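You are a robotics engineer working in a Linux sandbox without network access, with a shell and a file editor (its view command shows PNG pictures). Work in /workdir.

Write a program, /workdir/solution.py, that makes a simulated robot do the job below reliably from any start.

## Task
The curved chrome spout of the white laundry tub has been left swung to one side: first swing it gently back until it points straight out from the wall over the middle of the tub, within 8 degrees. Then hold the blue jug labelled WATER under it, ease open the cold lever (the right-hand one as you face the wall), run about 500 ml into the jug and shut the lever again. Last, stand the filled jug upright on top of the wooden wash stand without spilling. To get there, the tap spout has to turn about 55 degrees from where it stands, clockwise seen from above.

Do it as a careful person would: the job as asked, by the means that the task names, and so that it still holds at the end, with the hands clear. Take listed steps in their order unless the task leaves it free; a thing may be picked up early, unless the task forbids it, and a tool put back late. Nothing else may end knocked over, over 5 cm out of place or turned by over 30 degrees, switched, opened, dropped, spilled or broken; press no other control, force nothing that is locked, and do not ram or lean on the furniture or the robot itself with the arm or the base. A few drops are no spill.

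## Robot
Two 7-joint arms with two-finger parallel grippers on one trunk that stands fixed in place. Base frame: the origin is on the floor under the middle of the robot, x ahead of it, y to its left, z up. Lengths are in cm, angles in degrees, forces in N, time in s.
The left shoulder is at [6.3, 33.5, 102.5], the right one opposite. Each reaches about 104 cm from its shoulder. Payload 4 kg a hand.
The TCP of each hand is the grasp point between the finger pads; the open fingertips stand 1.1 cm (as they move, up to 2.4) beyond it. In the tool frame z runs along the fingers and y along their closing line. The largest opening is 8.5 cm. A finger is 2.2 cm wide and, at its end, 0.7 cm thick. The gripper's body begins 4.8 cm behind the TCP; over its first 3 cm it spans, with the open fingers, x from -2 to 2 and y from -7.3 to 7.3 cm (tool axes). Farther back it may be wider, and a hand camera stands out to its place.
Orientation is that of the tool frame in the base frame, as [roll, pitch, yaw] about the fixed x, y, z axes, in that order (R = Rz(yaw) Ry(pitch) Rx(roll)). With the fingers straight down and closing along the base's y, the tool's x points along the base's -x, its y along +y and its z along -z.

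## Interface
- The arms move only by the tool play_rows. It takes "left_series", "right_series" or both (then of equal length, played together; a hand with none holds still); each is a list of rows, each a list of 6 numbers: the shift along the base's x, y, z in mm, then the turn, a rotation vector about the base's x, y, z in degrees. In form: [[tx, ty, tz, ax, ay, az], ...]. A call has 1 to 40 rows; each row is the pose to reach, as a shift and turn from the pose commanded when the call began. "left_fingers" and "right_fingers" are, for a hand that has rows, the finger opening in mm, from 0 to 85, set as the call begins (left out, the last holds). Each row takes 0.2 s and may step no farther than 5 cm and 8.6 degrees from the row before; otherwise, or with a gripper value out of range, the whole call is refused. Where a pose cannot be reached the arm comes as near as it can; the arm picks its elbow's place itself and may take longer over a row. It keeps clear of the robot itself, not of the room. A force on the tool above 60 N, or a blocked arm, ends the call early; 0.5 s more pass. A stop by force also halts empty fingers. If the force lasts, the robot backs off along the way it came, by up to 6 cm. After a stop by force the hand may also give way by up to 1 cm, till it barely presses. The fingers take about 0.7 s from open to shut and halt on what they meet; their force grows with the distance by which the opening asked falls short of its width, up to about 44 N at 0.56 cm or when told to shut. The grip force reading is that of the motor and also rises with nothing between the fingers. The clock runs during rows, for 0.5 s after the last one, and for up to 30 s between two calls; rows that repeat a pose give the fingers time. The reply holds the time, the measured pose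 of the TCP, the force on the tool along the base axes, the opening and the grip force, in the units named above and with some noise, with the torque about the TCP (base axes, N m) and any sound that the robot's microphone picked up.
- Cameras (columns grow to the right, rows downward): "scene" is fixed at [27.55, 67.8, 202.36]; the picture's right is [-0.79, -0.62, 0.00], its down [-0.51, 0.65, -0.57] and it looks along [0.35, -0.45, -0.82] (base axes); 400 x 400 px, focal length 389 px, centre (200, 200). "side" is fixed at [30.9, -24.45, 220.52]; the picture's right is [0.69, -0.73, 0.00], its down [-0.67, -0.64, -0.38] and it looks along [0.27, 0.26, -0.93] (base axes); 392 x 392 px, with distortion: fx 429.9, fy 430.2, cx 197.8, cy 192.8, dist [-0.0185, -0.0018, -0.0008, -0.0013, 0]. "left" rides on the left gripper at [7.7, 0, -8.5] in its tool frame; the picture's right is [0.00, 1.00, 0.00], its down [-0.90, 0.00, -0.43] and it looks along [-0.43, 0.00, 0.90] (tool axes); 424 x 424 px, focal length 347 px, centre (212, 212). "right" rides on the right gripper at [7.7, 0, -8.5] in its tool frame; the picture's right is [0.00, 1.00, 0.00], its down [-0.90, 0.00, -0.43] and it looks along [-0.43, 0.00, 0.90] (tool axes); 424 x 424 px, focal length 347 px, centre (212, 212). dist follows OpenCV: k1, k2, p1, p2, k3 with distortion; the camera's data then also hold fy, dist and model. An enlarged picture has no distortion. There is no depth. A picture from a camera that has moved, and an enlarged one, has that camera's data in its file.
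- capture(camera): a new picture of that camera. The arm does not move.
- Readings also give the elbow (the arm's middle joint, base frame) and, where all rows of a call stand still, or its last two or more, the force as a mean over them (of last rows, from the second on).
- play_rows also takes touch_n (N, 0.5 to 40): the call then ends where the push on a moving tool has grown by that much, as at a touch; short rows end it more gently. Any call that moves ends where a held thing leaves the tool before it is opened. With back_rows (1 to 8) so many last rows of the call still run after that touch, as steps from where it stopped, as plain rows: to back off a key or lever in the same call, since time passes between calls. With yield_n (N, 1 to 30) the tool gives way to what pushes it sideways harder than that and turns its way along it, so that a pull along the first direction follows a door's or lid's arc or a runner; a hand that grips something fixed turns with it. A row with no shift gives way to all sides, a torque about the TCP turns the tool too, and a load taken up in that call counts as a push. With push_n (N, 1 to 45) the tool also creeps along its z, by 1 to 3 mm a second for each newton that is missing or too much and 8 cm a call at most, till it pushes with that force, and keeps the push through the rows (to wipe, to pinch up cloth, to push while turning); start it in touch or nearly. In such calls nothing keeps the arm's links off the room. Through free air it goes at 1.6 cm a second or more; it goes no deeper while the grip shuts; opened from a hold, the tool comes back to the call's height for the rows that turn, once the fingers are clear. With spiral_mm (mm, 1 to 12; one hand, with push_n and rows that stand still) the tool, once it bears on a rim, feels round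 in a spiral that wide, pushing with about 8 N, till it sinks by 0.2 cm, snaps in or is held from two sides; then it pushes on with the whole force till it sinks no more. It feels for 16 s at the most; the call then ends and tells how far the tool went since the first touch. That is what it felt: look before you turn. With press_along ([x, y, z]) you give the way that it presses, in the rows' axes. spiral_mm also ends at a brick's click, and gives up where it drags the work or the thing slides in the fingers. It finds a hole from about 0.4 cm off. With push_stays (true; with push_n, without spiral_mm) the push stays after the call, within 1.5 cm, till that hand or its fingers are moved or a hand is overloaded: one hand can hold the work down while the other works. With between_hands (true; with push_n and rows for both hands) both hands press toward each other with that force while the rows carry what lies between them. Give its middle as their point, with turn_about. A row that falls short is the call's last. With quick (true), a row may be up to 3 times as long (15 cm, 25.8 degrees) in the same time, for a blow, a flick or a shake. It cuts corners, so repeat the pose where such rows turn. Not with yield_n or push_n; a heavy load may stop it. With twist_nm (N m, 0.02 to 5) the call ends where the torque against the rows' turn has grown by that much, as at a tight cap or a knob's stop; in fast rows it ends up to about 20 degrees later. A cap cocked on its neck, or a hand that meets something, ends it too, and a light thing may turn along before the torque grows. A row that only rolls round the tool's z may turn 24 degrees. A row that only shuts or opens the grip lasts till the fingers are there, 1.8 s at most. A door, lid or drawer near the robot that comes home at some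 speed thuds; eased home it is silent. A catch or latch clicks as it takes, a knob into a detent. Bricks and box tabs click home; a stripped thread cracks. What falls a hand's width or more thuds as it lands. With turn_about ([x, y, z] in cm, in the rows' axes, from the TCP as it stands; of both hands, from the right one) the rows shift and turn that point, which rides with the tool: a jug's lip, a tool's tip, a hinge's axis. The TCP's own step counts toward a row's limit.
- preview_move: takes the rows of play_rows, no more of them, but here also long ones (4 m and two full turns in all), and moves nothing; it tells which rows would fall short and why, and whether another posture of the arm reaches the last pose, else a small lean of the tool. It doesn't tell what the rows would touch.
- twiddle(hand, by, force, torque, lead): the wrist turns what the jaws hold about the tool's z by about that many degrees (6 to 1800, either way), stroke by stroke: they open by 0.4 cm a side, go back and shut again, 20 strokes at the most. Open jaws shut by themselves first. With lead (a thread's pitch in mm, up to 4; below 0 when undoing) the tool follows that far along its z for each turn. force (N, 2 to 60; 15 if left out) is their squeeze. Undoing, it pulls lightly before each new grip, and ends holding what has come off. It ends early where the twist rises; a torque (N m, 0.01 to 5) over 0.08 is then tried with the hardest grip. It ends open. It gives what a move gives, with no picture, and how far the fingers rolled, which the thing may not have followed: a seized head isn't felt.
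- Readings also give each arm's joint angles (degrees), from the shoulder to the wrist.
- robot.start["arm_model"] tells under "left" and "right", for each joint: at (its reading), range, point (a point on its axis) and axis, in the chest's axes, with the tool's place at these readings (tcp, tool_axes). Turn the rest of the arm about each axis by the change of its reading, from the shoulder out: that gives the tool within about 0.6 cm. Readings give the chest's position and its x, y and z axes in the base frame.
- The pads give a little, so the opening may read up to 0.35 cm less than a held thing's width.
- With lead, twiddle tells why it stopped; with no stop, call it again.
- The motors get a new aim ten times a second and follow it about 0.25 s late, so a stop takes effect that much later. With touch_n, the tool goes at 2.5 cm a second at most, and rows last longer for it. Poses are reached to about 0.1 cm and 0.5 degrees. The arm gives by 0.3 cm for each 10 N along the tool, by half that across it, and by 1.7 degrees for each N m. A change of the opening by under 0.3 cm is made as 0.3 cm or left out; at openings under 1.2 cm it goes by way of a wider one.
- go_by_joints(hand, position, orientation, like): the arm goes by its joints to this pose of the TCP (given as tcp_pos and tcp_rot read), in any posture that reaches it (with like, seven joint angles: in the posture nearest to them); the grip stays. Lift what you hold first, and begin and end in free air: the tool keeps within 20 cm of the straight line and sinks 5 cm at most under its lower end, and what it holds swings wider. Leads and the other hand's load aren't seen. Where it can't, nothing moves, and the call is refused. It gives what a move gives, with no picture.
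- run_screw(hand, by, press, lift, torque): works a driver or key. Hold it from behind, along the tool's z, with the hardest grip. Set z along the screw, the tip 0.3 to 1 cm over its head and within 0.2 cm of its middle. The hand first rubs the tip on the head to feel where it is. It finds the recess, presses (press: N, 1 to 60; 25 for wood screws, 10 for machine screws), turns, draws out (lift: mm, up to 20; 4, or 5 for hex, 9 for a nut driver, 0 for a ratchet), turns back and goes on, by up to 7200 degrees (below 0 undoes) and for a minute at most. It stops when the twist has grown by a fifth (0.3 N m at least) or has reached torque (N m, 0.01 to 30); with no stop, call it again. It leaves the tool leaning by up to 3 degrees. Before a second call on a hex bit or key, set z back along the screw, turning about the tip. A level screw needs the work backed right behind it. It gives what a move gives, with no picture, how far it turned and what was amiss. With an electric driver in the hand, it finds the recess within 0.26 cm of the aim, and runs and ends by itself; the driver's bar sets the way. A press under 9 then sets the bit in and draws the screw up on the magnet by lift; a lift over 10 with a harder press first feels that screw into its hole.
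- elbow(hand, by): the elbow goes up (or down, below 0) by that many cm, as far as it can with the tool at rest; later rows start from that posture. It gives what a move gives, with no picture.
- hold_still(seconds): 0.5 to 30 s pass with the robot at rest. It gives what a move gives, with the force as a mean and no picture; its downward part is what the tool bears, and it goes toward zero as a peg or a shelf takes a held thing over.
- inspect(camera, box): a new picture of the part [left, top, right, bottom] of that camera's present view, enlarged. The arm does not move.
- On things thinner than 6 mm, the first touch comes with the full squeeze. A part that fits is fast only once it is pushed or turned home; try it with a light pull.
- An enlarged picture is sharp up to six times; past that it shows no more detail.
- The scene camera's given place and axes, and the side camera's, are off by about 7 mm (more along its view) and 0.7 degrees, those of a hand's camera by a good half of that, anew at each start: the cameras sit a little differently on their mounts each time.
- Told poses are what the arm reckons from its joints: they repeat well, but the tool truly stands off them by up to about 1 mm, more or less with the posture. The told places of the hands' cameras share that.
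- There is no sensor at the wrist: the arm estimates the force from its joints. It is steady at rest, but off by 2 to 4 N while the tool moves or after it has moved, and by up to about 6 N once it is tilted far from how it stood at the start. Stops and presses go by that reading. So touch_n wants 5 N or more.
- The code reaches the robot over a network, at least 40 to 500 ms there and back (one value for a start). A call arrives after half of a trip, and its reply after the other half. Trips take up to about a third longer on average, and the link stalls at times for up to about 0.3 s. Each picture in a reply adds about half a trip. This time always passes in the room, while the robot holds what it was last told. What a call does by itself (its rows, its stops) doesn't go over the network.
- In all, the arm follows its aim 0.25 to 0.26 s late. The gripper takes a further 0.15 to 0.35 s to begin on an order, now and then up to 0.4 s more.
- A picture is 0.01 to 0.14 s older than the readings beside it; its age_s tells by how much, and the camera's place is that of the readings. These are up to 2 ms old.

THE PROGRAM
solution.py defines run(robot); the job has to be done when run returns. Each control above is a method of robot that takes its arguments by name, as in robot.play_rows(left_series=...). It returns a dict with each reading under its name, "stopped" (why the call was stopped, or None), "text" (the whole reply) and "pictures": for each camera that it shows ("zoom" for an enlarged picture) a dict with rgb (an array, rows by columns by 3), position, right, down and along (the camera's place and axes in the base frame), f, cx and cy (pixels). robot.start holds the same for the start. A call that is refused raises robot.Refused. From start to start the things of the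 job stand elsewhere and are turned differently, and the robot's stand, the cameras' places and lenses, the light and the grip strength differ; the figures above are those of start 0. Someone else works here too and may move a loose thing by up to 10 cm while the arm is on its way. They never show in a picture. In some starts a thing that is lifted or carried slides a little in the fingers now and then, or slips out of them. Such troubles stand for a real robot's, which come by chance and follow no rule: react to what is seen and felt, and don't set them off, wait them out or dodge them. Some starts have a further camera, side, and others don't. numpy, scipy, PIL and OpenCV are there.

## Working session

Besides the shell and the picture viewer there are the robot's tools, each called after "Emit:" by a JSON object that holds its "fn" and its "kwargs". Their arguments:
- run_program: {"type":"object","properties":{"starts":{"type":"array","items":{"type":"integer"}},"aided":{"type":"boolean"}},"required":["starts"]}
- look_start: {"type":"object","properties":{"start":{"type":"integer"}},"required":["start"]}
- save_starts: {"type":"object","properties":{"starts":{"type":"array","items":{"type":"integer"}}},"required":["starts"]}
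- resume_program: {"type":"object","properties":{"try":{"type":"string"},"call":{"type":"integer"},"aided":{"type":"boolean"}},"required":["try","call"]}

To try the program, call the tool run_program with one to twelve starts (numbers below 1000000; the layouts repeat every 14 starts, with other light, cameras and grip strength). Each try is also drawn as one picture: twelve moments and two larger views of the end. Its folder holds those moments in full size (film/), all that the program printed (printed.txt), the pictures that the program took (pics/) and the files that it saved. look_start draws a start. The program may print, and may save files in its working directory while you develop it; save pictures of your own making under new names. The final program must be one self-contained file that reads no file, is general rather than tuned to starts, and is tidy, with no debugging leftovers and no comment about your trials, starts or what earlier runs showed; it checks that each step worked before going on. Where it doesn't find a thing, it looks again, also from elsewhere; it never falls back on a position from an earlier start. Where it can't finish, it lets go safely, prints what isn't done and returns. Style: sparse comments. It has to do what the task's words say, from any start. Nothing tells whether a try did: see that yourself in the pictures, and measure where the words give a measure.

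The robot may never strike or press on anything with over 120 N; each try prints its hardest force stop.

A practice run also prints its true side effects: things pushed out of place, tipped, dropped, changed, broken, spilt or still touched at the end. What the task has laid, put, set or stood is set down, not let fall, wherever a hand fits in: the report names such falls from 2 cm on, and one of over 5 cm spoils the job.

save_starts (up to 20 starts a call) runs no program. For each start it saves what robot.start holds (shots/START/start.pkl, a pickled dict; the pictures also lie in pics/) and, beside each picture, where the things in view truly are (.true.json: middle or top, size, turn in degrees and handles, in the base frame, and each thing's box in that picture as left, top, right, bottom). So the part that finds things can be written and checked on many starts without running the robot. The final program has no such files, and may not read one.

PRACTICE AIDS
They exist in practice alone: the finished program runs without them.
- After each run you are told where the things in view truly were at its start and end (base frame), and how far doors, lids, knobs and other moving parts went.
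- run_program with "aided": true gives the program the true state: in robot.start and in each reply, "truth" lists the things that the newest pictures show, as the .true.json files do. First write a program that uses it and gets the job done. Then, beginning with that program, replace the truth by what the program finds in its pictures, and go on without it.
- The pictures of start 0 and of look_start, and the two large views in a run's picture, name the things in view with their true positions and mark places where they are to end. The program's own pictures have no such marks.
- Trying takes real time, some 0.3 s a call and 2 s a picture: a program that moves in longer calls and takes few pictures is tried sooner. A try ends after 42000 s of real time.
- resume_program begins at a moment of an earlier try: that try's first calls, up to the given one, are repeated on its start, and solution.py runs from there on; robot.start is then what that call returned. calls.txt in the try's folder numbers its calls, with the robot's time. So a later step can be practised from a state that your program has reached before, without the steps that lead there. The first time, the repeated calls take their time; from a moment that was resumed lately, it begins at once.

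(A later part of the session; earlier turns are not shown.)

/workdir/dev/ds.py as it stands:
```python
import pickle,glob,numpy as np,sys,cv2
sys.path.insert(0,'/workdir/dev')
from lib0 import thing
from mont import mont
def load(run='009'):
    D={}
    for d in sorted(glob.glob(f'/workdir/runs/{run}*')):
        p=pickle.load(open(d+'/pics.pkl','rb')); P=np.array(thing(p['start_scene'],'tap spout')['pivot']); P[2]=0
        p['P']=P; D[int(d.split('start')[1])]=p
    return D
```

```bash
cd /workdir && cat dev/main.py
```

```text
"""Swing the tub's spout straight, run 500 ml into the blue jug and stand it on the wash stand.

Lengths are in cm, angles in degrees. A pose is (position, rotation matrix) in the tub's frame:
its origin is on the floor under the tap, x points to the wall, y to the left and z up.
"""
import cv2
import numpy as np
from scipy import ndimage
from scipy.spatial.transform import Rotation

WANTED_ML = 500
SPOUT_SWING = 55
LEVER_OPEN = 30

# Dimensions of the fittings.
WALL_X = 4.8
TUB_FRONT, TUB_BACK, TUB_HALF_WIDTH, TUB_TOP = -55, 5.0, 28, 86
SPOUT_REACH, SPOUT_BEND_Z, SPOUT_END_Z = 19, 111.5, 106.3
LEVER_HUB = np.array([0, -6.39, 91])
LEVER_CAP = np.array([0, -7.3, 91])
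STAND_TOP = 90
STAND_MIDDLE = np.array([-22, 54])
WALL_FITTINGS = [([-8.5, 49, 127.5], [9, 200, 200]), ([-8, 25, 133], [9, 200, 200])]
PUMP_HEAD = np.array([[-8.5, -2, 107], [2, 2, 112.5]])
JUG = (5.05, 5.5, 14)  # radius at the foot, radius at the top, height
BOTTLE = (4.85, 4.85, 15)
JUG_WALL = 0.25

# The hand and wrist as balls in the tool frame: x, y, z, radius.
HAND = np.array([(x, s * y, z, r) for s in (-1, 1) for x, y, z, r in [
    (0, 2, 1, 1.5), (0, 3.2, -2.5, 1.8), (0, 4.6, -6, 2.3), (0, 0, -9, 4.5), (0, 0, -14, 5),
    (7.7, 0, -9.5, 2.6), (5.5, 2.5, -15, 3), (0, 0, -20, 5), (0, 0, -26, 5.5), (0, 0, -31, 6)]])
SHOULDER = np.array([6.3, 33.5, 0])
WRIST_BACK, WRIST_REACH = 31, (30, 70.5)
WRIST_DOWN = [0, -20, 0, 110, 0, 45, 0]
WRIST_LEFT = [-20, -20, 0, 115, 110, -50, -95]

# Weights of log red, green and blue.
GREY, WHITE, BLUE, ORANGE = (0.33, 0.33, 0.33), (0, 0, 1), (-1, 0, 1), (1, -1, 0)
UP = np.array([0, 0, 1.0])
CARRY_HEIGHT = 4.8


class Trouble(Exception):
    """A step did not work."""


# ---------------------------------------------------------------- geometry

def unit(v):
    return v / np.linalg.norm(v, axis=-1, keepdims=True)


def spin(axis, angle):
    return Rotation.from_euler(axis, angle, degrees=True).as_matrix()


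def grid(*ranges):
    return np.stack(np.meshgrid(*ranges, indexing="ij"), -1).reshape(-1, len(ranges))


def heading(yaw, dip=0):
    yaw, dip = np.radians([yaw, dip])
    return np.array([np.cos(yaw) * np.cos(dip), np.sin(yaw) * np.cos(dip), -np.sin(dip)])


def axes(fingers, camera_side):
    closing = unit(np.cross(fingers, camera_side))
    return np.column_stack([np.cross(closing, fingers), closing, fingers])


def pointing(yaw, dip):
    return axes(heading(yaw, dip), heading(yaw, dip - 90))


def backed(pose, by, shift=0):
    return pose[0] - by * pose[1][:, 2] + shift, pose[1]


def raised(pose, by):
    return pose[0] + by * UP, pose[1]


def over_rim(pose):
    return raised(pose, max(0, STAND_TOP + JUG[2] + 4 - pose[0][2]))


def between(start, path, step, turn):
    poses = []
    for (p, P), (q, Q) in zip([start] + path, path):
        twist = Rotation.from_matrix(Q @ P.T).as_rotvec()
        rows = max(np.linalg.norm(q - p) / step, np.degrees(np.linalg.norm(twist)) / turn)
        for t in np.linspace(0, 1, max(1, int(np.ceil(rows - 0.01))) + 1)[1:]:
            poses.append((p + t * (q - p), Rotation.from_rotvec(t * twist).as_matrix() @ P))
    return poses


def spout_pose(angle):
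    yaw = np.interp(angle, [-60, -10, 55], [-25, 30, 40])  # from the right, which keeps the wrist bent
    return backed(((SPOUT_END_Z + 4.5) * UP - SPOUT_REACH * heading(angle), pointing(yaw, 15)), 0.5)


def spout_lookout(angle):
    return backed(spout_pose(angle), 15, 4 * UP)


def hand_clearance(poses, bottle):
    balls = np.array([p + HAND[:, :3] @ R.T for p, R in poses])
    boxes = list(WALL_FITTINGS)
    gaps = [WALL_X - balls[..., 0]]
    if bottle is not None:
        boxes.append(PUMP_HEAD + np.r_[bottle, 0])
        beside = np.linalg.norm(balls[..., :2] - bottle, axis=-1) - BOTTLE[0]
        gaps.append(np.hypot(np.maximum(beside, 0), np.maximum(balls[..., 2] - PUMP_HEAD[0, 2], 0)))
    gaps += [np.linalg.norm(balls - np.clip(balls, low, high), axis=-1) for low, high in boxes]
    return (np.min(gaps, axis=0) - HAND[:, 3]).min()


# ---------------------------------------------------------------- seeing

class View:
    """A picture with its camera placed in the tub's frame."""

    def __init__(self, picture, site, mount_error=(0, 0, 0)):
        self.axes = np.array([picture["right"], picture["down"], picture["along"]]) @ site.axes
        self.origin = (picture["position"] - site.origin) @ site.axes + mount_error @ self.axes
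        self.focal = np.array([picture["f"], picture.get("fy", picture["f"])])
        self.centre = np.array([picture["cx"], picture["cy"]]) - 0.5
        self.barrel = picture["dist"][0] if "dist" in picture else 0
        self.log = np.log(cv2.GaussianBlur(np.float32(picture["rgb"]), (0, 0), 0.8) + 8)

    def hide_open_fingers(self):
        row, column = np.indices(self.log.shape[:2])
        low = row - self.centre[1] > 0.11 * self.focal[1]
        self.log[low & (abs(column - self.centre[0]) > 0.25 * self.focal[0])] = np.nan
        return self

    def tint(self, weights):
        return self.log @ np.float32(weights)

    def project(self, points):
        local = (points - self.origin) @ self.axes.T
        flat = local[..., :2] / np.maximum(local[..., 2:], 1e-3)
        bend = 1 + self.barrel * np.minimum((flat ** 2).sum(-1, keepdims=True), 2)
        return self.centre + self.focal * flat * bend

    def scale(self, point):
        return self.focal[0] / np.linalg.norm(point - self.origin)

    def sample(self, image, points):
        pixel = self.project(points)
        return ndimage.map_coordinates(image, [pixel[..., 1], pixel[..., 0]], order=1, cval=np.nan)

    def fit(self, image, outline, ranges, gap, contrast, rounds=3):
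        """The parameters at which the image drops most across outline(parameters, grow), and how well."""
        def score(tried, gap):
            drop = self.sample(image, outline(tried, -gap)) - self.sample(image, outline(tried, gap))
            return np.nan_to_num(np.tanh(drop / contrast)).mean(-1)

        tried = grid(*ranges)
        best = tried[score(tried, gap).argmax()]
        around = grid(*[np.arange(-3, 4) * (r[1] - r[0]) for r in ranges])
        for k in np.repeat(np.arange(1, rounds + 1), 3):
            tried = best + around / 2 ** k
            best = tried[score(tried, gap / 1.6 ** k).argmax()]
        return best, score(best[None], gap / 2)[0]


def find_mount_error(view, pose, opening):
    """How far a hand's camera sits off its told place, from the outline of the open pads."""
    def outline(errors, grow):
        edge = [(x, 1 + grow) for x in np.linspace(-0.7, 0.7, 10)]
        edge += [(-0.95 - grow, z) for z in np.linspace(-2.4, 0.6, 14)]
        pads = np.array([(x, side * opening / 2, z) for x, z in edge for side in (-1, 1)])
        return pose[0] + pads @ pose[1].T - (errors @ view.axes)[:, None]

    return view.fit(-view.tint(GREY), outline, [np.arange(-0.8, 0.9, 0.2)] * 3, 0.9, 1.5, rounds=4)


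def find_tub(view):
    """x, y and yaw of the tub's frame, from a view in the base frame."""
    def outline(tried, grow):
        rim = [(x, side * (TUB_HALF_WIDTH + grow), TUB_TOP)
               for x in np.linspace(TUB_FRONT + 3, TUB_BACK - 2, 24) for side in (-1, 1)]
        rim += [(x, y, TUB_TOP)
                for y in np.linspace(-1, 1, 24) * (TUB_HALF_WIDTH - 2) for x in (TUB_BACK + grow, TUB_FRONT - grow)]
        return np.array(rim) @ spin("z", -tried[:, 2:]) + (tried * [1, 1, 0])[:, None]

    ranges = [np.arange(60, 115, 3.0), np.arange(-45, 25, 3.0), np.arange(-20, 21, 5.0)]
    place, quality = view.fit(view.tint(WHITE), outline, ranges, 3, 0.5, rounds=5)
    return place if quality > 0.2 else None


def find_spout(view):
    """The spout's angle, from the lengthwise streaks of its chrome."""
    bend = np.radians(np.linspace(80, 180, 24))
    reach = SPOUT_REACH * np.r_[(1 - np.cos(bend)) / 2, np.ones(10)]
    height = np.r_[SPOUT_BEND_Z + SPOUT_REACH / 2 * np.sin(bend), np.linspace(SPOUT_BEND_Z, SPOUT_END_Z, 11)[1:]]
    angles = np.arange(-85, 85.1, 0.5)
    line = np.c_[-reach, 0 * reach, height] @ spin("z", -angles[:, None])
    across = unit(np.cross(np.gradient(line, axis=1), line - view.origin))
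    tube = line[:, :, None] + across[:, :, None] * np.linspace(-1.2, 1.2, 16)[:, None]
    strip = view.sample(view.tint(GREY), tube)
    streaks = np.nan_to_num(np.tanh(3 * abs(np.diff(strip[:, 1:] + strip[:, :-1])))).mean((1, 2))
    streaks = ndimage.gaussian_filter1d(streaks, 2)
    quality = streaks.max() - np.median(streaks)
    return angles[streaks.argmax()] if quality > 0.28 else None


def find_cap(view):
    """The blue cap on the cold lever's hub."""
    blue, scale = view.tint(BLUE), view.scale(LEVER_CAP)
    near = np.linalg.norm(np.indices(blue.shape)[::-1].T - view.project(LEVER_CAP), axis=-1).T < 3 * scale
    if not near.any():
        return None
    plain, peak = np.percentile(blue[near], [50, 99.5])
    count, _, blobs, _ = cv2.connectedComponentsWithStats(np.uint8(near & (blue > (plain + peak) / 2)))
    if count < 2 or peak - plain < 0.6:
        return None
    blob = blobs[1 + blobs[1:, 4].argmax()]
    if not 0.4 < blob[4] / scale ** 2 < 1.8:
        return None
    ray = np.r_[(blob[:2] + (blob[2:4] - 1) / 2 - view.centre) / view.focal, 1] @ view.axes
    return view.origin + ray * (LEVER_CAP[2] - view.origin[2]) / ray[2]


def fit_upright(view, image, shape, contrast):
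    """Where a round thing stands upright on the wash stand, by its silhouette."""
    foot, top, height = shape
    side = np.linspace(0.05, 0.95, 10)

    def outline(centres, grow):
        away = centres - view.origin[:2]
        at_camera = foot + (top - foot) * (view.origin[2] - STAND_TOP) / height
        near = np.arccos(at_camera / np.maximum(np.linalg.norm(away, axis=1, keepdims=True), at_camera))
        far = np.pi - near
        angle = np.arctan2(away[:, 1:], away[:, :1]) + np.hstack(
            [far * np.linspace(-1, 1, 30), far + 0 * side, -far + 0 * side, np.pi + near * np.linspace(-1, 1, 10)])
        level = np.r_[np.ones(30), side, side, np.zeros(10)] + 0 * angle
        radius = foot + (top - foot) * level + grow
        return np.stack([centres[:, :1] + radius * np.cos(angle), centres[:, 1:] + radius * np.sin(angle),
                         STAND_TOP + level * height + grow * (level - 0.5)], -1)

    return view.fit(image, outline, [np.arange(-50, 3, 1.0), np.arange(33, 95, 1.0)], 1.2, contrast)


def find_jug(view):
    centre, quality = fit_upright(view, view.tint(BLUE), JUG, 0.8)
    return centre if quality > 0.35 else None


def find_bottle(view):
    orange = view.tint(ORANGE)
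    centre, quality = fit_upright(view, np.maximum(orange, np.median(orange) + 0.1), BOTTLE, 0.3)
    return centre if quality > 0.25 else None


def find_rim(view, pose, standing=False):
    """The middle of the jug's rim, with the fingers at or just over its right-hand side."""
    arc = np.arctan2(pose[1][1, 2], pose[1][0, 2]) + np.radians(np.linspace(-125, 25, 50))
    ring = np.c_[np.cos(arc), np.sin(arc), 0 * arc]
    ranges = [v + np.arange(-2.7, 2.8, 0.3) for v in pose[0] - JUG[1] * pose[1][:, 1]]

    def outline(tried, grow):
        centres = np.insert(tried, 2, STAND_TOP + JUG[2], axis=1) if standing else tried
        return centres[:, None] + (JUG[1] + grow) * ring

    centre, quality = view.fit(view.tint(BLUE), outline, ranges[:2] if standing else ranges, 0.4, 0.7)
    return centre if quality > 0.33 else None


def find_water(view, centre):
    """The ml in the standing jug, from the water line on its far wall."""
    def inside(level):
        return JUG[0] - JUG_WALL + (JUG[1] - JUG[0]) * level / JUG[2]

    def outline(level, grow):
        return np.r_[centre, STAND_TOP] + inside(level)[:, None] * ring + (level + grow)[:, None] * UP

    away = centre - view.origin[:2]
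    arc = np.arctan2(away[1], away[0]) + np.linspace(-1, 1, 60)
    ring = np.c_[np.cos(arc), np.sin(arc), 0 * arc]
    (level,), quality = view.fit(-view.tint(BLUE), outline, [np.arange(1.5, 12.5, 0.1)], 0.6, 1, rounds=1)
    return np.pi * inside(level / 2) ** 2 * (level - JUG_WALL) if quality > 0.08 else None


def find_free_spot(view, near=STAND_MIDDLE):
    """Bare wood with room for the jug, away from the wall."""
    xs, ys = np.arange(-50, 5, 0.5), np.arange(33, 80, 0.5)
    points = grid(xs, ys, [STAND_TOP]).reshape(len(xs), len(ys), 3)
    colour = np.stack([view.sample(view.tint(t), points) for t in (ORANGE, (0, 1, -1), GREY)], -1)
    seen = ~np.isnan(colour[..., 0])
    if seen.mean() < 0.3:
        return None
    odd = ndimage.gaussian_filter(np.nan_to_num(colour - np.median(colour[seen], axis=0)), (1, 1, 0))
    taken = ndimage.binary_opening(~seen | (np.linalg.norm(odd / [0.11, 0.22, 0.7], axis=-1) > 1), np.ones((2, 2)))
    room = 0.5 * ndimage.distance_transform_edt(np.pad(~taken, 1))[1:-1, 1:-1]
    room[xs > WALL_X - 18] = 0
    merit = np.minimum(room, 14) - 0.2 * np.linalg.norm(points[..., :2] - near, axis=-1)
    best = np.unravel_index(merit.argmax(), merit.shape)
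    return points[best][:2] if room[best] > JUG[1] + 4 else None


# ---------------------------------------------------------------- moving

class Site:
    """The tub's frame within the base frame."""

    def __init__(self):
        self.origin, self.axes = np.zeros(3), np.eye(3)

    def to_base(self, pose):
        return self.origin + self.axes @ pose[0], self.axes @ pose[1]

    def from_base(self, pose):
        return (pose[0] - self.origin) @ self.axes, self.axes.T @ pose[1]


class Arm:
    def __init__(self, robot, name, site):
        self.robot, self.name, self.site = robot, name, site
        self.reply = robot.start
        self.aim = self.measured()
        self.mount_error = np.zeros(3)

    def measured(self):
        return np.array(self.reply[self.name + "_tcp_pos"]), spin("xyz", self.reply[self.name + "_tcp_rot"])

    @property
    def pose(self):
        return self.site.from_base(self.aim)

    @property
    def opening(self):
        return self.reply[self.name + "_opening"]

    def unfold(self, pose, posture):
        p, R = self.site.to_base(pose)
        angles = Rotation.from_matrix(R).as_euler("xyz", degrees=True)
        self.reply = self.robot.go_by_joints(hand=self.name, position=p.tolist(), orientation=angles.tolist(),
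                                             like=posture)
        self.aim = self.measured() if self.reply["stopped"] else (p, R)
        if self.reply["stopped"]:
            raise Trouble(self.reply["stopped"])

    def move(self, *path, step=3.5, turn=6, fingers=None, touch=None):
        """Goes through the poses. With touch, tells whether it ended on something."""
        poses = between(self.aim, [self.site.to_base(pose) for pose in path], step, turn)
        for first in range(0, len(poses), 40):
            part, (p, P) = poses[first:first + 40], self.aim
            order = {self.name + "_series": [
                np.r_[10 * (q - p), Rotation.from_matrix(Q @ P.T).as_rotvec(degrees=True)].tolist() for q, Q in part]}
< truncated lines 354-405 >
...(self):
        """Until the tub is found, poses are in the base frame."""
        self.left.unfold((np.array([45, 38, 124]), pointing(5, 40)), WRIST_DOWN)
        lookouts = [(np.array([45, y, 130]), pointing(yaw, 45)) for y, yaw in ((-17, 5), (-32, -5), (-10, 20))]
        self.right.unfold(lookouts[0], WRIST_DOWN)
        for pose in lookouts:
            self.right.move(pose, fingers=85)
            self.right.calibrate()
            place = find_tub(self.right.look().hide_open_fingers())
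            if place is not None:
                self.right.unfold((np.array([46, -28, 124]), pointing(28, 28)), WRIST_LEFT)
                self.site.origin, self.site.axes = place * [1, 1, 0], spin("z", place[2])
                return
        raise Trouble("the tub was not found")

    def see_spout(self, expected):
        for side in (expected, expected / 2 + 15, 0, -40):
            self.right.move(spout_lookout(side), fingers=85)
            angle = find_spout(self.right.look().hide_open_fingers())
            if angle is not None and abs(angle - side) > 12:
                self.right.move(*[spout_lookout(a) for a in np.linspace(side, angle, 4)])
                angle = find_spout(self.right.look().hide_open_fingers())
            if angle is not None:
                return angle
        raise Trouble("the spout was not found")

    def swing_spout(self):
        angle = self.see_spout(SPOUT_SWING)
        for beyond, allowed in ((1, 4), (2, 4), (3, 6.5)):
            self.right.move(backed(spout_pose(angle), 8), fingers=70)
            try:
                if not self.right.move(spout_pose(angle), step=1, touch=12):
                    self.right.grip(27)  # loose round the tube, so that it can turn between the pads
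                    self.right.move(*[spout_pose(a) for a in np.linspace(angle, -beyond * np.sign(angle), 30)])
            finally:
                self.right.grip(70)
                self.right.move(backed(self.right.pose, 8, 2 * UP), step=2)
            angle = self.see_spout(0)
            if abs(angle) <= allowed:
                self.outlet = -SPOUT_REACH * heading(angle)
                return
        raise Trouble(f"the spout still stands at {angle:.0f} degrees")

    def lever_pose(self, angle):
        rod = spin("y", -angle) @ unit(np.array([0, -1, 8]))
        return backed((self.hub + 7 * rod, axes(heading(47, 8), rod)), 0.5)

    def lever_standoff(self):
        return backed(self.lever_pose(0), 20, np.array([-4, -4, 8]))

    def locate_lever(self):
        self.hub = LEVER_HUB
        self.right.move(self.lever_standoff(), fingers=85)
        for back, shift in ((8, (0, 0, 0)), (11, (1, -2, -1)), (14, (0, 0, 2))):
            self.right.move(backed(self.lever_pose(0), back, np.array(shift)), step=2.5)
            cap = find_cap(self.right.look_closely(LEVER_CAP, 5))
            if cap is not None:
                self.hub = LEVER_HUB + cap - LEVER_CAP
                return
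        raise Trouble("the cold lever was not found")

    def room_views(self):
        for camera in ("scene", "side"):
            if camera in self.robot.start["pictures"]:
                yield View(self.robot.capture(camera=camera)["pictures"][camera], self.site)

    def survey(self):
        def views():
            for pose in self.SURVEYS:
                self.left.move(pose, fingers=85)
                yield self.left.look()
            yield from self.room_views()

        jug = self.bottle = None
        for view in views():
            jug = find_jug(view) if jug is None else jug
            self.bottle = find_bottle(view) if self.bottle is None else self.bottle
            if jug is not None and self.bottle is not None:
                break
        if jug is None:
            raise Trouble("no jug stands on the wash stand")
        return jug

    def reaches(self, pose):
        shoulder = self.robot.start["chest position"] + SHOULDER @ self.robot.start["chest axes"]
        wrist = self.site.to_base(backed(pose, WRIST_BACK))[0]
        return WRIST_REACH[0] < np.linalg.norm(wrist - shoulder) < WRIST_REACH[1]

    @staticmethod
    def pinch_pose(jug, yaw, dip):
        """The fingers astride the right-hand side of the rim, as deep as their links allow."""
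        depth = np.interp(dip, [45, 60], [0.7, 2])
        return np.r_[jug, STAND_TOP + JUG[2] - depth] + 5.15 * heading(yaw - 90), pointing(yaw, dip)

    def choose_pinch(self, jug, dips):
        options = []
        for yaw, dip in grid(np.arange(-60, 31, 10), dips):
            pinch = self.pinch_pose(jug, yaw, dip)
            way = between(self.SURVEYS[0], [over_rim(pinch), pinch], 3, 10)
            room = hand_clearance(way, self.bottle)
            if room > 0 and all(map(self.reaches, way)):
                options.append((min(room, 2.5) + dip / 10 - abs(yaw) / 100, yaw, dip))
        if not options:
            raise Trouble("there is no room for the hand at the jug")
        return max(options)[1:]

    def carry_pose(self, place, height, yaw):
        turned = pointing(yaw, self.dip)
        return np.r_[place, STAND_TOP + JUG[2] + height] - turned @ self.hold, turned

    def lane(self):
        """The x at which the jug passes the bottle between stand and tub."""
        return -24 if self.bottle is None else min(-24, self.bottle[0] - 20)

    def held_rim(self):
        return self.left.pose[0] + self.left.pose[1] @ self.hold

    def check_hold(self):
        pose = self.left.pose
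        rim = find_rim(self.left.look(), pose) if self.left.opening > 0.1 else None
        self.hold = None if rim is None else (rim - pose[0]) @ pose[1]
        return rim is not None

    def leave_jug(self):
        self.hold = None
        self.left.grip(40)
        self.left.move(over_rim(self.left.pose), step=1.2)

    def put_down(self, spot, yaw):
        if self.carry(self.carry_pose(spot, CARRY_HEIGHT, yaw), self.carry_pose(spot, 3, yaw)):
            landed = self.left.move(self.carry_pose(spot, -3.5, yaw), step=0.2, touch=9)
            if not landed and self.left.opening > 0.1:
                raise Trouble("the jug did not meet the wash stand")
            self.leave_jug()

    def pinch_jug(self, jug, yaw):
        hover = over_rim(self.pinch_pose(jug, yaw, self.dip))
        self.left.move(hover, step=3, fingers=32)
        seen = find_rim(self.left.look(), hover, standing=True)
        if seen is None or np.linalg.norm(seen - jug) > 1.5:
            return None
        pinch = self.pinch_pose(seen, yaw, self.dip)
        blocked = self.left.move(over_rim(pinch), pinch, step=1, touch=8)
        rim = None if blocked else find_rim(self.left.look(), pinch, standing=True)
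        if rim is None or np.linalg.norm(rim - seen) > 1.2 or not 0.2 < self.left.grip(0) < 1.3:
            self.leave_jug()
            return None
        self.hold = (np.r_[seen, STAND_TOP + JUG[2]] - pinch[0]) @ pinch[1]
        return seen

    def pick_jug(self, may_move_it):
        """Tells whether the jug hangs firmly in the hand. If not, it stands on the wash stand again."""
        jug = self.survey()
        yaw, self.dip = self.choose_pinch(jug, (60, 55, 50, 45))
        # In a tight place the pinch is shallow: the jug is first stood where a deep one fits.
        roomy = find_free_spot(self.left.look(), jug) if self.dip < 55 and may_move_it else None
        jug = self.pinch_jug(jug, yaw)
        if jug is None:
            return False
        self.taken_from, firm = jug, self.hold
        away = np.array([np.sign(self.lane() - jug[0]), 0])
        if self.bottle is not None and np.linalg.norm(jug - self.bottle) < 18:
            away = unit(unit(jug - self.bottle) - [1.2, 0])
        clear = jug + 3 * away
        if not self.carry(self.carry_pose(jug, 2.5, yaw), self.carry_pose(clear, CARRY_HEIGHT, yaw), step=0.8):
            return False
        if np.linalg.norm(self.hold - firm) > 1.2:
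            self.put_down(clear, yaw)
        elif roomy is not None:
            self.put_down(roomy, yaw)
        return self.hold is not None

    def carry(self, *path, step=1.5):
        """Moves the jug and tells whether it is still in the hand."""
        try:
            self.left.move(*path, step=step, turn=3)
        except Trouble:
            if self.check_hold():
                raise
        if not self.check_hold():
            self.leave_jug()
        return self.hold is not None

    def fill_pose(self):
        """The stream falls into the jug ahead of the knuckles, and the camera stays beside the spout."""
        aside = 6.3 * heading(self.FILL_YAW - 90) - 1.2 * heading(self.FILL_YAW)
        return self.outlet + aside + (SPOUT_END_Z - 10.3) * UP, pointing(self.FILL_YAW, self.dip)

    def tub_entry(self):
        p, R = self.fill_pose()
        over_tub = self.carry_pose([self.lane(), 12], CARRY_HEIGHT, self.FILL_YAW)
        return [over_tub, (np.r_[over_tub[0][:2], p[2]], R)]

    def fetch_jug(self):
        self.left.move((np.array([-32, 6, 126]), pointing(-40, 45)), fingers=85)
        self.left.calibrate()
        for attempt in range(12):
            if not self.pick_jug(may_move_it=attempt < 6):
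                continue
            p, R = self.left.pose
            in_lane = p + [self.lane() - self.held_rim()[0], 0, 0], R
            if self.carry(in_lane, *self.tub_entry(), self.fill_pose(), step=2):
                off = (self.outlet - self.held_rim()) * [1, 1, 0]
                if np.linalg.norm(off) < 3 or self.carry(backed(self.left.pose, 0, off / 2)):
                    return
        raise Trouble("the jug could not be held")

    def weigh(self, seconds):
        """The time, and the left hand's load in grams."""
        self.left.reply = reply = self.robot.hold_still(seconds=seconds)
        return np.array([reply["time"], -reply["left_mean force"][2] / 0.00981])

    def take_lever(self, angle, fingers):
        self.right.move(backed(self.lever_pose(angle), 8), fingers=fingers)
        self.lever = angle
        if not self.right.move(self.lever_pose(angle), step=1, touch=12) and 0.9 < self.right.grip(0) < 1.7:
            return True
        self.leave_lever()
        return False

    def turn_lever(self, to, wait=0):
        rows = int(np.ceil(abs(to - self.lever) / 2.5))
        angles = [self.lever] * round(wait / 0.2) + list(np.linspace(self.lever, to, rows + 1)[1:])
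        self.right.move(*map(self.lever_pose, angles))
        self.lever = to
        return self.right.reply["time"]

    def leave_lever(self):
        self.right.grip(40)
        self.right.move(backed(self.right.pose, 8), step=1.5)
        self.lever = None

    def shut_tap(self):
        """Presses the lever home until the jug stops gaining weight."""
        for press in (7, 10, 13, None):
            if self.lever is not None:
                self.leave_lever()
            gains = np.diff([self.weigh(2.5) for _ in range(4)], axis=0)
            flow = np.median(gains[:, 1] / gains[:, 0])
            if flow < 0.7 and not self.running:
                return
            self.running = True
            if press and self.take_lever(LEVER_OPEN / 2 if not 0.7 <= flow < 5 else 0, 60):
                self.turn_lever(-press)
                self.running = False
        raise Trouble("the tap still runs")

    def draw_water(self, ml):
        """Gives the ml run. The weight reading jumps when the other arm moves, so its slope times the flow."""
        closing = 0.2 * (LEVER_OPEN + 5) / 2.5 + 0.5
        dry = self.weigh(1)[1]
        self.running = True
        opened = self.turn_lever(LEVER_OPEN)
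        weights = [self.weigh(1) for _ in range(3)]
        while True:
            weights.append(self.weigh(1))
            gains = np.diff(weights, axis=0)
            flows = np.maximum(gains[:, 1] / gains[:, 0], 0.1)
            flow = np.median(flows[flows > np.percentile(flows, 75) / 2])
            spent = weights[-1][0] - opened
            wait = ml / flow - spent - closing
            if self.left.opening < 0.1 or spent > 90 or (spent > 10 and weights[-1][1] - dry < 20):
                wait = 0
            if wait < 2.5:
                break
        shut = self.turn_lever(-5, max(wait, 0))
        self.running = False
        return flow * (shut - opened)

    def fill_jug(self):
        filled = 0
        for _ in range(3):
            if not self.take_lever(0, 35):
                self.locate_lever()
                continue
            filled += self.draw_water(WANTED_ML - filled)
            self.shut_tap()
            if not self.check_hold():
                raise Trouble("the jug slipped out of the hand")
            if filled > 0.85 * WANTED_ML:
                self.right.move(self.lever_standoff(), step=2.5, fingers=85)
                return
        raise Trouble(f"only {filled:.0f} ml ran into the jug")

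    def return_jug(self):
        if self.held_rim()[1] < TUB_HALF_WIDTH and not self.carry(*self.tub_entry()[::-1]):
            raise Trouble("the jug slipped out of the hand")
        spot = next((s for s in map(find_free_spot, self.room_views()) if s is not None), self.taken_from)
        yaw, _ = self.choose_pinch(spot, [self.dip])
        if self.carry(self.carry_pose([self.lane(), spot[1]], CARRY_HEIGHT, yaw)):
            self.put_down(spot, yaw)
        return spot

    def stand_jug(self):
        spot = self.return_jug()
        self.left.move((np.r_[spot - [12, 0], 118], pointing(0, 38)), step=2.5, fingers=85)
        view = self.left.look()
        jug = find_jug(view)
        if jug is None:
            jug, view = self.survey(), self.left.look()
        self.left.move(self.SURVEYS[0])
        ml = find_water(view, jug)
        print("The jug stands on the wash stand;",
              "its water line was not seen." if ml is None else f"its water line shows about {ml:.0f} ml.")

    def let_go(self):
        def free_right():
            if self.running or self.lever is not None:
                self.shut_tap()

        def free_left():
            if self.hold is not None:
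                self.return_jug()
                self.left.move(self.SURVEYS[0])

        for action in (free_right, free_left):
            try:
                action()
            except (Trouble, self.robot.Refused) as trouble:
                print(f"While letting go: {trouble}")


def run(robot):
    job = Job(robot)
    steps = [("swing the spout straight", [job.locate_tub, job.swing_spout]),
             ("run the water into the jug", [job.locate_lever, job.fetch_jug, job.fill_jug]),
             ("stand the filled jug on the wash stand", [job.stand_jug])]
    for done, (_, actions) in enumerate(steps):
        try:
            for action in actions:
                action()
        except (Trouble, robot.Refused) as trouble:
            job.let_go()
            print(f"Stopped: {trouble}. Not done: {'; '.join(name for name, _ in steps[done:])}.")
            return
```

```bash
cd /workdir && python dev/brief.py 012; cat dev/tail.py; cat dev/t12.py; cat dev/mont.py
```

```text
140 M0.63 T[88.59,-9.75,-0.16]0.37 S54.0 S-0.5 C[-0.35,-7.47] M0.54 j.74 b.42 (0,60) r.89 r.72 r.68 r.56 DRAW_WATER SHUT_TAP r.55 r.53 (0,60) r.7 PUT_DOWN r.61 LEAVE_JUG j.8 w.16 | W 430.0 | J [ 31  44  22 120  41  59  54] [ 24  62  18 125 120  81 102] F 7 11
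141 M0.65 T[82.78,-15.0,-0.47]0.33 S55.0 S-1.5 C[0.41,-7.3] M0.53 j.76 b.39 (-20,45) r.84 r.74 r.66 PUT_DOWN LOST LEAVE_JUG j.82 b.42 (0,60) r.85 r.6 r.64 r.47 DRAW_WATER SHUT_TAP r.47 r.46 (0,60) r.6 PUT_DOWN r.51 LEAVE_JUG j.79 w.16 | W 521.0 | J [ 32  43  34 117  50  60  76] [ 27  57  19 132 121  91 103] F 7 11
142 M0.62 T[93.38,-14.91,0.0]0.51 S53.5 S-0.5 C[-0.08,-7.06] M0.49 j.77 b.35 (0,60) r.9 r.61 r.63 r.47 DRAW_WATER SHUT_TAP r.46 r.46 (0,60) r.63 PUT_DOWN r.57 LEAVE_JUG j.79 w.17 | W 490.0 | J [ 30  56  26 108  15  59  21] [ 29  70  27 118 120  80 101] F 7 18
143 M0.66 T[82.88,-10.03,0.31]0.32 S54.5 S-0.5 C[0.3,-7.26] M0.53 j.81 b.46 (0,60) r.89 r.64 r.65 r.47 DRAW_WATER SHUT_TAP r.45 r.48 (0,60) r.65 PUT_DOWN r.56 LEAVE_JUG j.76 w.2 | W 545.0 | J [ 30  39  27 114  41  62  55] [ 24  57  20 132 120  89 102] F 8 8
144 M0.63 T[93.19,-15.09,0.16]0.53 S53.5 S-1.0 C[0.09,-7.1] M0.56 j.74 b.4 (0,60) r.24 j.81 b.28 (-30,60) r.86 r.65 r.67 r.52 DRAW_WATER SHUT_TAP r.51 r.51 (0,60) r.68 PUT_DOWN r.59 LEAVE_JUG j.8 w.15 | W 504.0 | J [ 33  55  26 108  21  59  33] [ 29  70  24 118 120  81 102] F 7 14
145 M0.65 T[82.78,-15.19,-0.47]0.34 S55.5 S-0.5 C[0.49,-7.08] M0.51 j.86 b.42 (0,60) r.9 r.73 r.7 r.52 DRAW_WATER SHUT_TAP r.51 r.55 (0,60) r.68 PUT_DOWN r.44 LEAVE_JUG j.85 w.24 | W 407.0 | J [ 38  42  33 107  40  59  51] [ 28  58  25 132 120  92 102] F 7 18
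147 M0.65 T[84.19,-14.91,0.16]0.33 S51.5 S-0.5 C[-0.72,-7.15] M0.46 j.81 b.42 (-30,60) r.11 j.71 b.42 (0,60) r.84 r.61 r.64 r.44 DRAW_WATER SHUT_TAP r.45 r.45 (0,60) r.62 PUT_DOWN r.53 LEAVE_JUG j.76 w.15 | W 584.0 | J [ 39  44  33 116  35  77  63] [ 28  58  26 130 120  90 103] F 7 25
148 M0.61 T[88.12,-15.09,0.0]0.38 S54.0 S-0.5 C[0.05,-7.1] M0.47 j.85 b.44 (0,60) r.88 r.65 r.64 r.49 DRAW_WATER SHUT_TAP r.51 r.46 (0,60) r.6 PUT_DOWN r.55 LEAVE_JUG j.78 w.17 | W 544.0 | J [ 35  48  29 113  25  56  33] [ 29  63  19 125 121  86 103] F 7 10
149 M0.67 T[84.09,-14.62,0.31]0.36 S52.0 S-0.5 C[-0.76,-7.28] M0.5 j.86 b.42 (0,60) r.9 r.7 r.65 r.5 DRAW_WATER SHUT_TAP r.49 r.53 (0,60) r.71 PUT_DOWN r.6 LEAVE_JUG j.83 w.22 | W 420.0 | J [ 36  44  32 116  18  58  26] [ 28  58  18 130 120  90 102] F 6 9
151 M0.65 T[88.31,-15.28,-0.78]0.43 S54.5 S-0.5 C[0.12,-7.11] M0.53 j.83 b.4 (0,60) r.9 r.69 r.69 r.54 DRAW_WATER SHUT_TAP !! hand out of reach,approached as far as the arm can: row 1 (row 1: the arm can't take that pose from this posture; short by 0.0 cm and 3.0 degrees)"] LET_GO SHUT_TAP r.5 (0,60) r.68 PUT_DOWN r.57 LEAVE_JUG | W 433.0 | J [ 30  50  29 108  15  56  20] [ 28  62  18 125 120  85 102] F 7 13
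152 M0.63 T[88.31,-14.81,0.0]0.42 S54.5 S-0.5 C[-0.07,-7.51] M0.48 j.83 b.41 (-10,60) r.15 j.78 b.4 (-20,45) r.83 r.73 r.74 PUT_DOWN r.58 LEAVE_JUG j.83 b.41 (0,60) r.84 r.62 r.66 r.5 DRAW_WATER SHUT_TAP r.49 r.51 (0,60) r.63 PUT_DOWN r.54 LEAVE_JUG j.77 w.16 | W 481.0 | J [ 30  50  28 112  40  59  60] [ 30  63  25 125 120  85 103] F 6 18
153 M0.66 T[91.88,-14.91,0.31]0.25 SNone S13.5 SNone S8.0 S8.0 S8.0 S8.0 LET_GO | W [] | J [  3  22   4 108   1  44   3] [ 27  28  18 120 120  73 102] F 3 6


# ---- development logging
import pickle as _pk, sys as _sys, traceback as _tb
_LOG = []; _PICS = []
def _say(*a): _LOG.append(' '.join(str(x) for x in a))
def _r(x):
    if x is None: return None
    if isinstance(x, tuple): return tuple(_r(a) for a in x)
    try: return np.round(np.asarray(x, float), 2).tolist()
    except Exception: return type(x).__name__
class _Spy:
    def __init__(s, r): s._r = r; s.start = r.start; s.Refused = r.Refused
    def __getattr__(s, n):
        f = getattr(s._r, n)
        def g(**k):
            try: r = f(**k)
            except Exception as e: _say('  !!', n, e); raise
            if n in ('capture', 'inspect'):
                for c, p in r['pictures'].items(): _PICS.append(dict(p, cam=k['camera'], truth=r.get('truth'))); _say('  pic', len(_PICS) - 1, k['camera'], c)
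            elif n == 'hold_still': _say('  hold', r['time'], round(-r['left_mean force'][2] / .00981), r['left_opening'])
            else:
                h = k.get('hand') or ('left' if 'left_series' in k else 'right')
                ex = [l for l in r['text'].split('\n') if not l.startswith(('left_', 'right_', 'chest', 'time')) and 'joints allow' not in l]
                _say('  ', h[0], r['time'], np.round(r[h + '_tcp_pos'], 1).tolist(), 'F', r[h + '_force'], 'o', r[h + '_opening'], r[h + '_grasp_force'], 'J', [round(a) for a in r[h + '_joint angles']], r['stopped'] or '', ex or '')
            return r
        return g
def _wrap(owner, n, enter=False):
    f = owner[n] if isinstance(owner, dict) else getattr(owner, n)
    def g(*a, **k):
        if enter: _say('>>', n)
        x = f(*a, **k)
        if x is not None or not enter: _say(n, '->', _r(x))
        if n == 'check_hold': _say('   hold', _r(a[0].hold))
        return x
    if isinstance(owner, dict): owner[n] = g
    else: setattr(owner, n, g)
for _n in [n for n in globals() if n.startswith('find_')]: _wrap(globals(), _n)
_wrap(View, 'fit')
for _n in 'swing_spout locate_lever fetch_jug pick_jug fill_jug draw_water shut_tap stand_jug put_down leave_jug let_go'.split(): _wrap(Job, _n, True)
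for _n in 'choose_pinch check_hold'.split(): _wrap(Job, _n)
_run = run
def run(robot):
    try: _run(_Spy(robot))
    except Exception: _say(_tb.format_exc()); raise
    finally:
        open('log.txt', 'w').write('\n'.join(_LOG) + '\n'); _pk.dump(_PICS, open('pics.pkl', 'wb'))
from ds import *
import main as M, ast
def calls(d):
    pics=pickle.load(open(d+'/pics.pkl','rb')); S=M.Site(); err={'left':np.zeros(3),'right':np.zeros(3)}; out=[]
    for l in open(d+'/log.txt'):
        if l.startswith('  pic'): p=pics[int(l.split()[1])]; v=M.View(p,S,err.get(p['cam'],np.zeros(3))); v.rgb=p['rgb']; v.pic=p
        if l.startswith('find_'):
            n,x=l.split(' -> '); x=ast.literal_eval(x); out.append((n,x,v))
            if n=='find_mount_error' and x[1]>.4: err[p['cam']]=err[p['cam']]+x[0]
            if n=='find_tub': S.origin=np.array([x[0],x[1],0]); S.axes=M.spin('z',x[2])
    return out,S
def draw(v,pts,z=2):
    im=cv2.resize(np.clip(v.rgb*1.3,0,255).astype(np.uint8),None,fx=z,fy=z,interpolation=cv2.INTER_CUBIC)
    for u in (v.project(pts.reshape(-1,3))+.5)*z:
        if abs(u).max()<5000: cv2.circle(im,(int(u[0]),int(u[1])),2,(0,255,0),-1)
    return im
def spout(v,a):
    bend = np.radians(np.linspace(0, 180, 30)); reach = 19 * np.r_[np.zeros(10),(1 - np.cos(bend)) / 2, np.ones(13)]
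    height = np.r_[np.linspace(95,115,10),116 + 9.5 * np.sin(bend), np.linspace(116,107, 14)[1:]]
    line = np.c_[-reach, 0 * reach, height] @ M.spin("z", -a); ac=M.unit(np.cross(np.gradient(line, axis=0), line - v.origin))
    return np.r_[line+1.15*ac,line-1.15*ac]
def ring(c,r): a=np.linspace(0,6.28,90); return c+r*np.c_[np.cos(a),np.sin(a),0*a]
if __name__=='__main__':
    ims=[]
    C,S=calls('runs/011_start125')
    for n,x,v in C:
        if n=='find_tub': ims.append(draw(v,np.array([(a,b,86) for a in np.arange(-55,5.1,2) for b in (-28,28)]+[(5,b,86) for b in range(-28,28,2)])@S.axes.T+S.origin))
        if n=='find_spout': ims.append(draw(v,spout(v,x)))
    C,S=calls('runs/011_start113')
    ims+=[draw(v,ring(np.array(x),5.5)) for n,x,v in C if n=='find_rim'][1:6:2]
    mont(ims,'abcdef','v/m.png',3,600)
import sys,pickle,cv2,numpy as np
def mont(ims,names,out,cols=3,size=520,gain=1.0):
    L=[]
    for im,n in zip(ims,names):
        im=cv2.resize(np.clip(im*gain,0,255).astype(np.uint8),(size,size),interpolation=cv2.INTER_CUBIC if im.shape[0]<size else cv2.INTER_AREA)[:,:,::-1].copy()
        cv2.putText(im,str(n),(5,18),0,0.55,(0,255,255),1,cv2.LINE_AA); L.append(im)
    cols=min(cols,len(L))
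    while len(L)%cols: L.append(np.zeros_like(L[0]))
    cv2.imwrite(out,np.vstack([np.hstack(L[i:i+cols]) for i in range(0,len(L),cols)]))
if __name__=='__main__':
    d=pickle.load(open(sys.argv[1]+'/pics.pkl','rb'))
    cols,size=int(sys.argv[2]),int(sys.argv[3])
    ks=sys.argv[4:] or list(d)
    print([(k,d[k]['rgb'].shape) for k in ks])
    mont([d[k]['rgb'] for k in ks],ks,'v/m.png',cols,size,1.3)
```

```bash
cd /workdir && sed -n 345,412p dev/main.py
```

```text
    def move(self, *path, step=3.5, turn=6, fingers=None, touch=None):
        """Goes through the poses. With touch, tells whether it ended on something."""
        poses = between(self.aim, [self.site.to_base(pose) for pose in path], step, turn)
        for first in range(0, len(poses), 40):
            part, (p, P) = poses[first:first + 40], self.aim
            order = {self.name + "_series": [
                np.r_[10 * (q - p), Rotation.from_matrix(Q @ P.T).as_rotvec(degrees=True)].tolist() for q, Q in part]}
            if fingers is not None:
                order[self.name + "_fingers"] = fingers
            if touch:
                order["touch_n"] = touch
            self.reply = self.robot.play_rows(**order)
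            cause = self.reply["stopped"] or ("out of reach" in self.reply["text"] and "a pose is out of reach")
            self.aim = self.measured() if cause else part[-1]
            if touch and self.reply["stopped"]:
                return True
            if cause:
                raise Trouble(cause)
        return False

    def grip(self, fingers):
        self.move(self.pose, fingers=fingers)
        return self.opening

    def look(self):
        return View(self.robot.capture(camera=self.name)["pictures"][self.name], self.site, self.mount_error)

    def look_closely(self, point, radius):
        view = self.look()
        size = np.array(view.log.shape[1::-1])
        half = int(min(radius * view.scale(point), size.min() / 2))
        middle = np.clip(view.project(point), half, size - half).astype(int)
        reply = self.robot.inspect(camera=self.name, box=np.r_[middle - half, middle + half].tolist())
        return View(reply["pictures"]["zoom"], self.site, self.mount_error)

    def calibrate(self):
        """Wants the open fingers in front of the white tub."""
        error, quality = find_mount_error(self.look(), self.site.from_base(self.measured()), self.opening)
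        if quality > 0.4:
            self.mount_error += error


# ---------------------------------------------------------------- the job

class Job:
    SURVEYS = [(np.array([-36, 52, 128]), pointing(0, 45)), (np.array([-44, 66, 128]), pointing(10, 50)),
               (np.array([-44, 44, 128]), pointing(0, 55))]
    FILL_YAW = -50

    def __init__(self, robot):
        self.robot, self.site = robot, Site()
        self.left, self.right = Arm(robot, "left", self.site), Arm(robot, "right", self.site)
        self.outlet = self.hub = self.bottle = self.taken_from = None
        self.dip = None
        self.hold = None  # the middle of the jug's rim in the left tool frame, while it is held
        self.lever = None  # the lever's angle, while the right hand is at it
        self.running = False

    def locate_tub(self):
        """Until the tub is found, poses are in the base frame."""
        self.left.unfold((np.array([45, 38, 124]), pointing(5, 40)), WRIST_DOWN)
        lookouts = [(np.array([45, y, 130]), pointing(yaw, 45)) for y, yaw in ((-17, 5), (-32, -5), (-10, 20))]
        self.right.unfold(lookouts[0], WRIST_DOWN)
        for pose in lookouts:
            self.right.move(pose, fingers=85)
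            self.right.calibrate()
            place = find_tub(self.right.look().hide_open_fingers())
```

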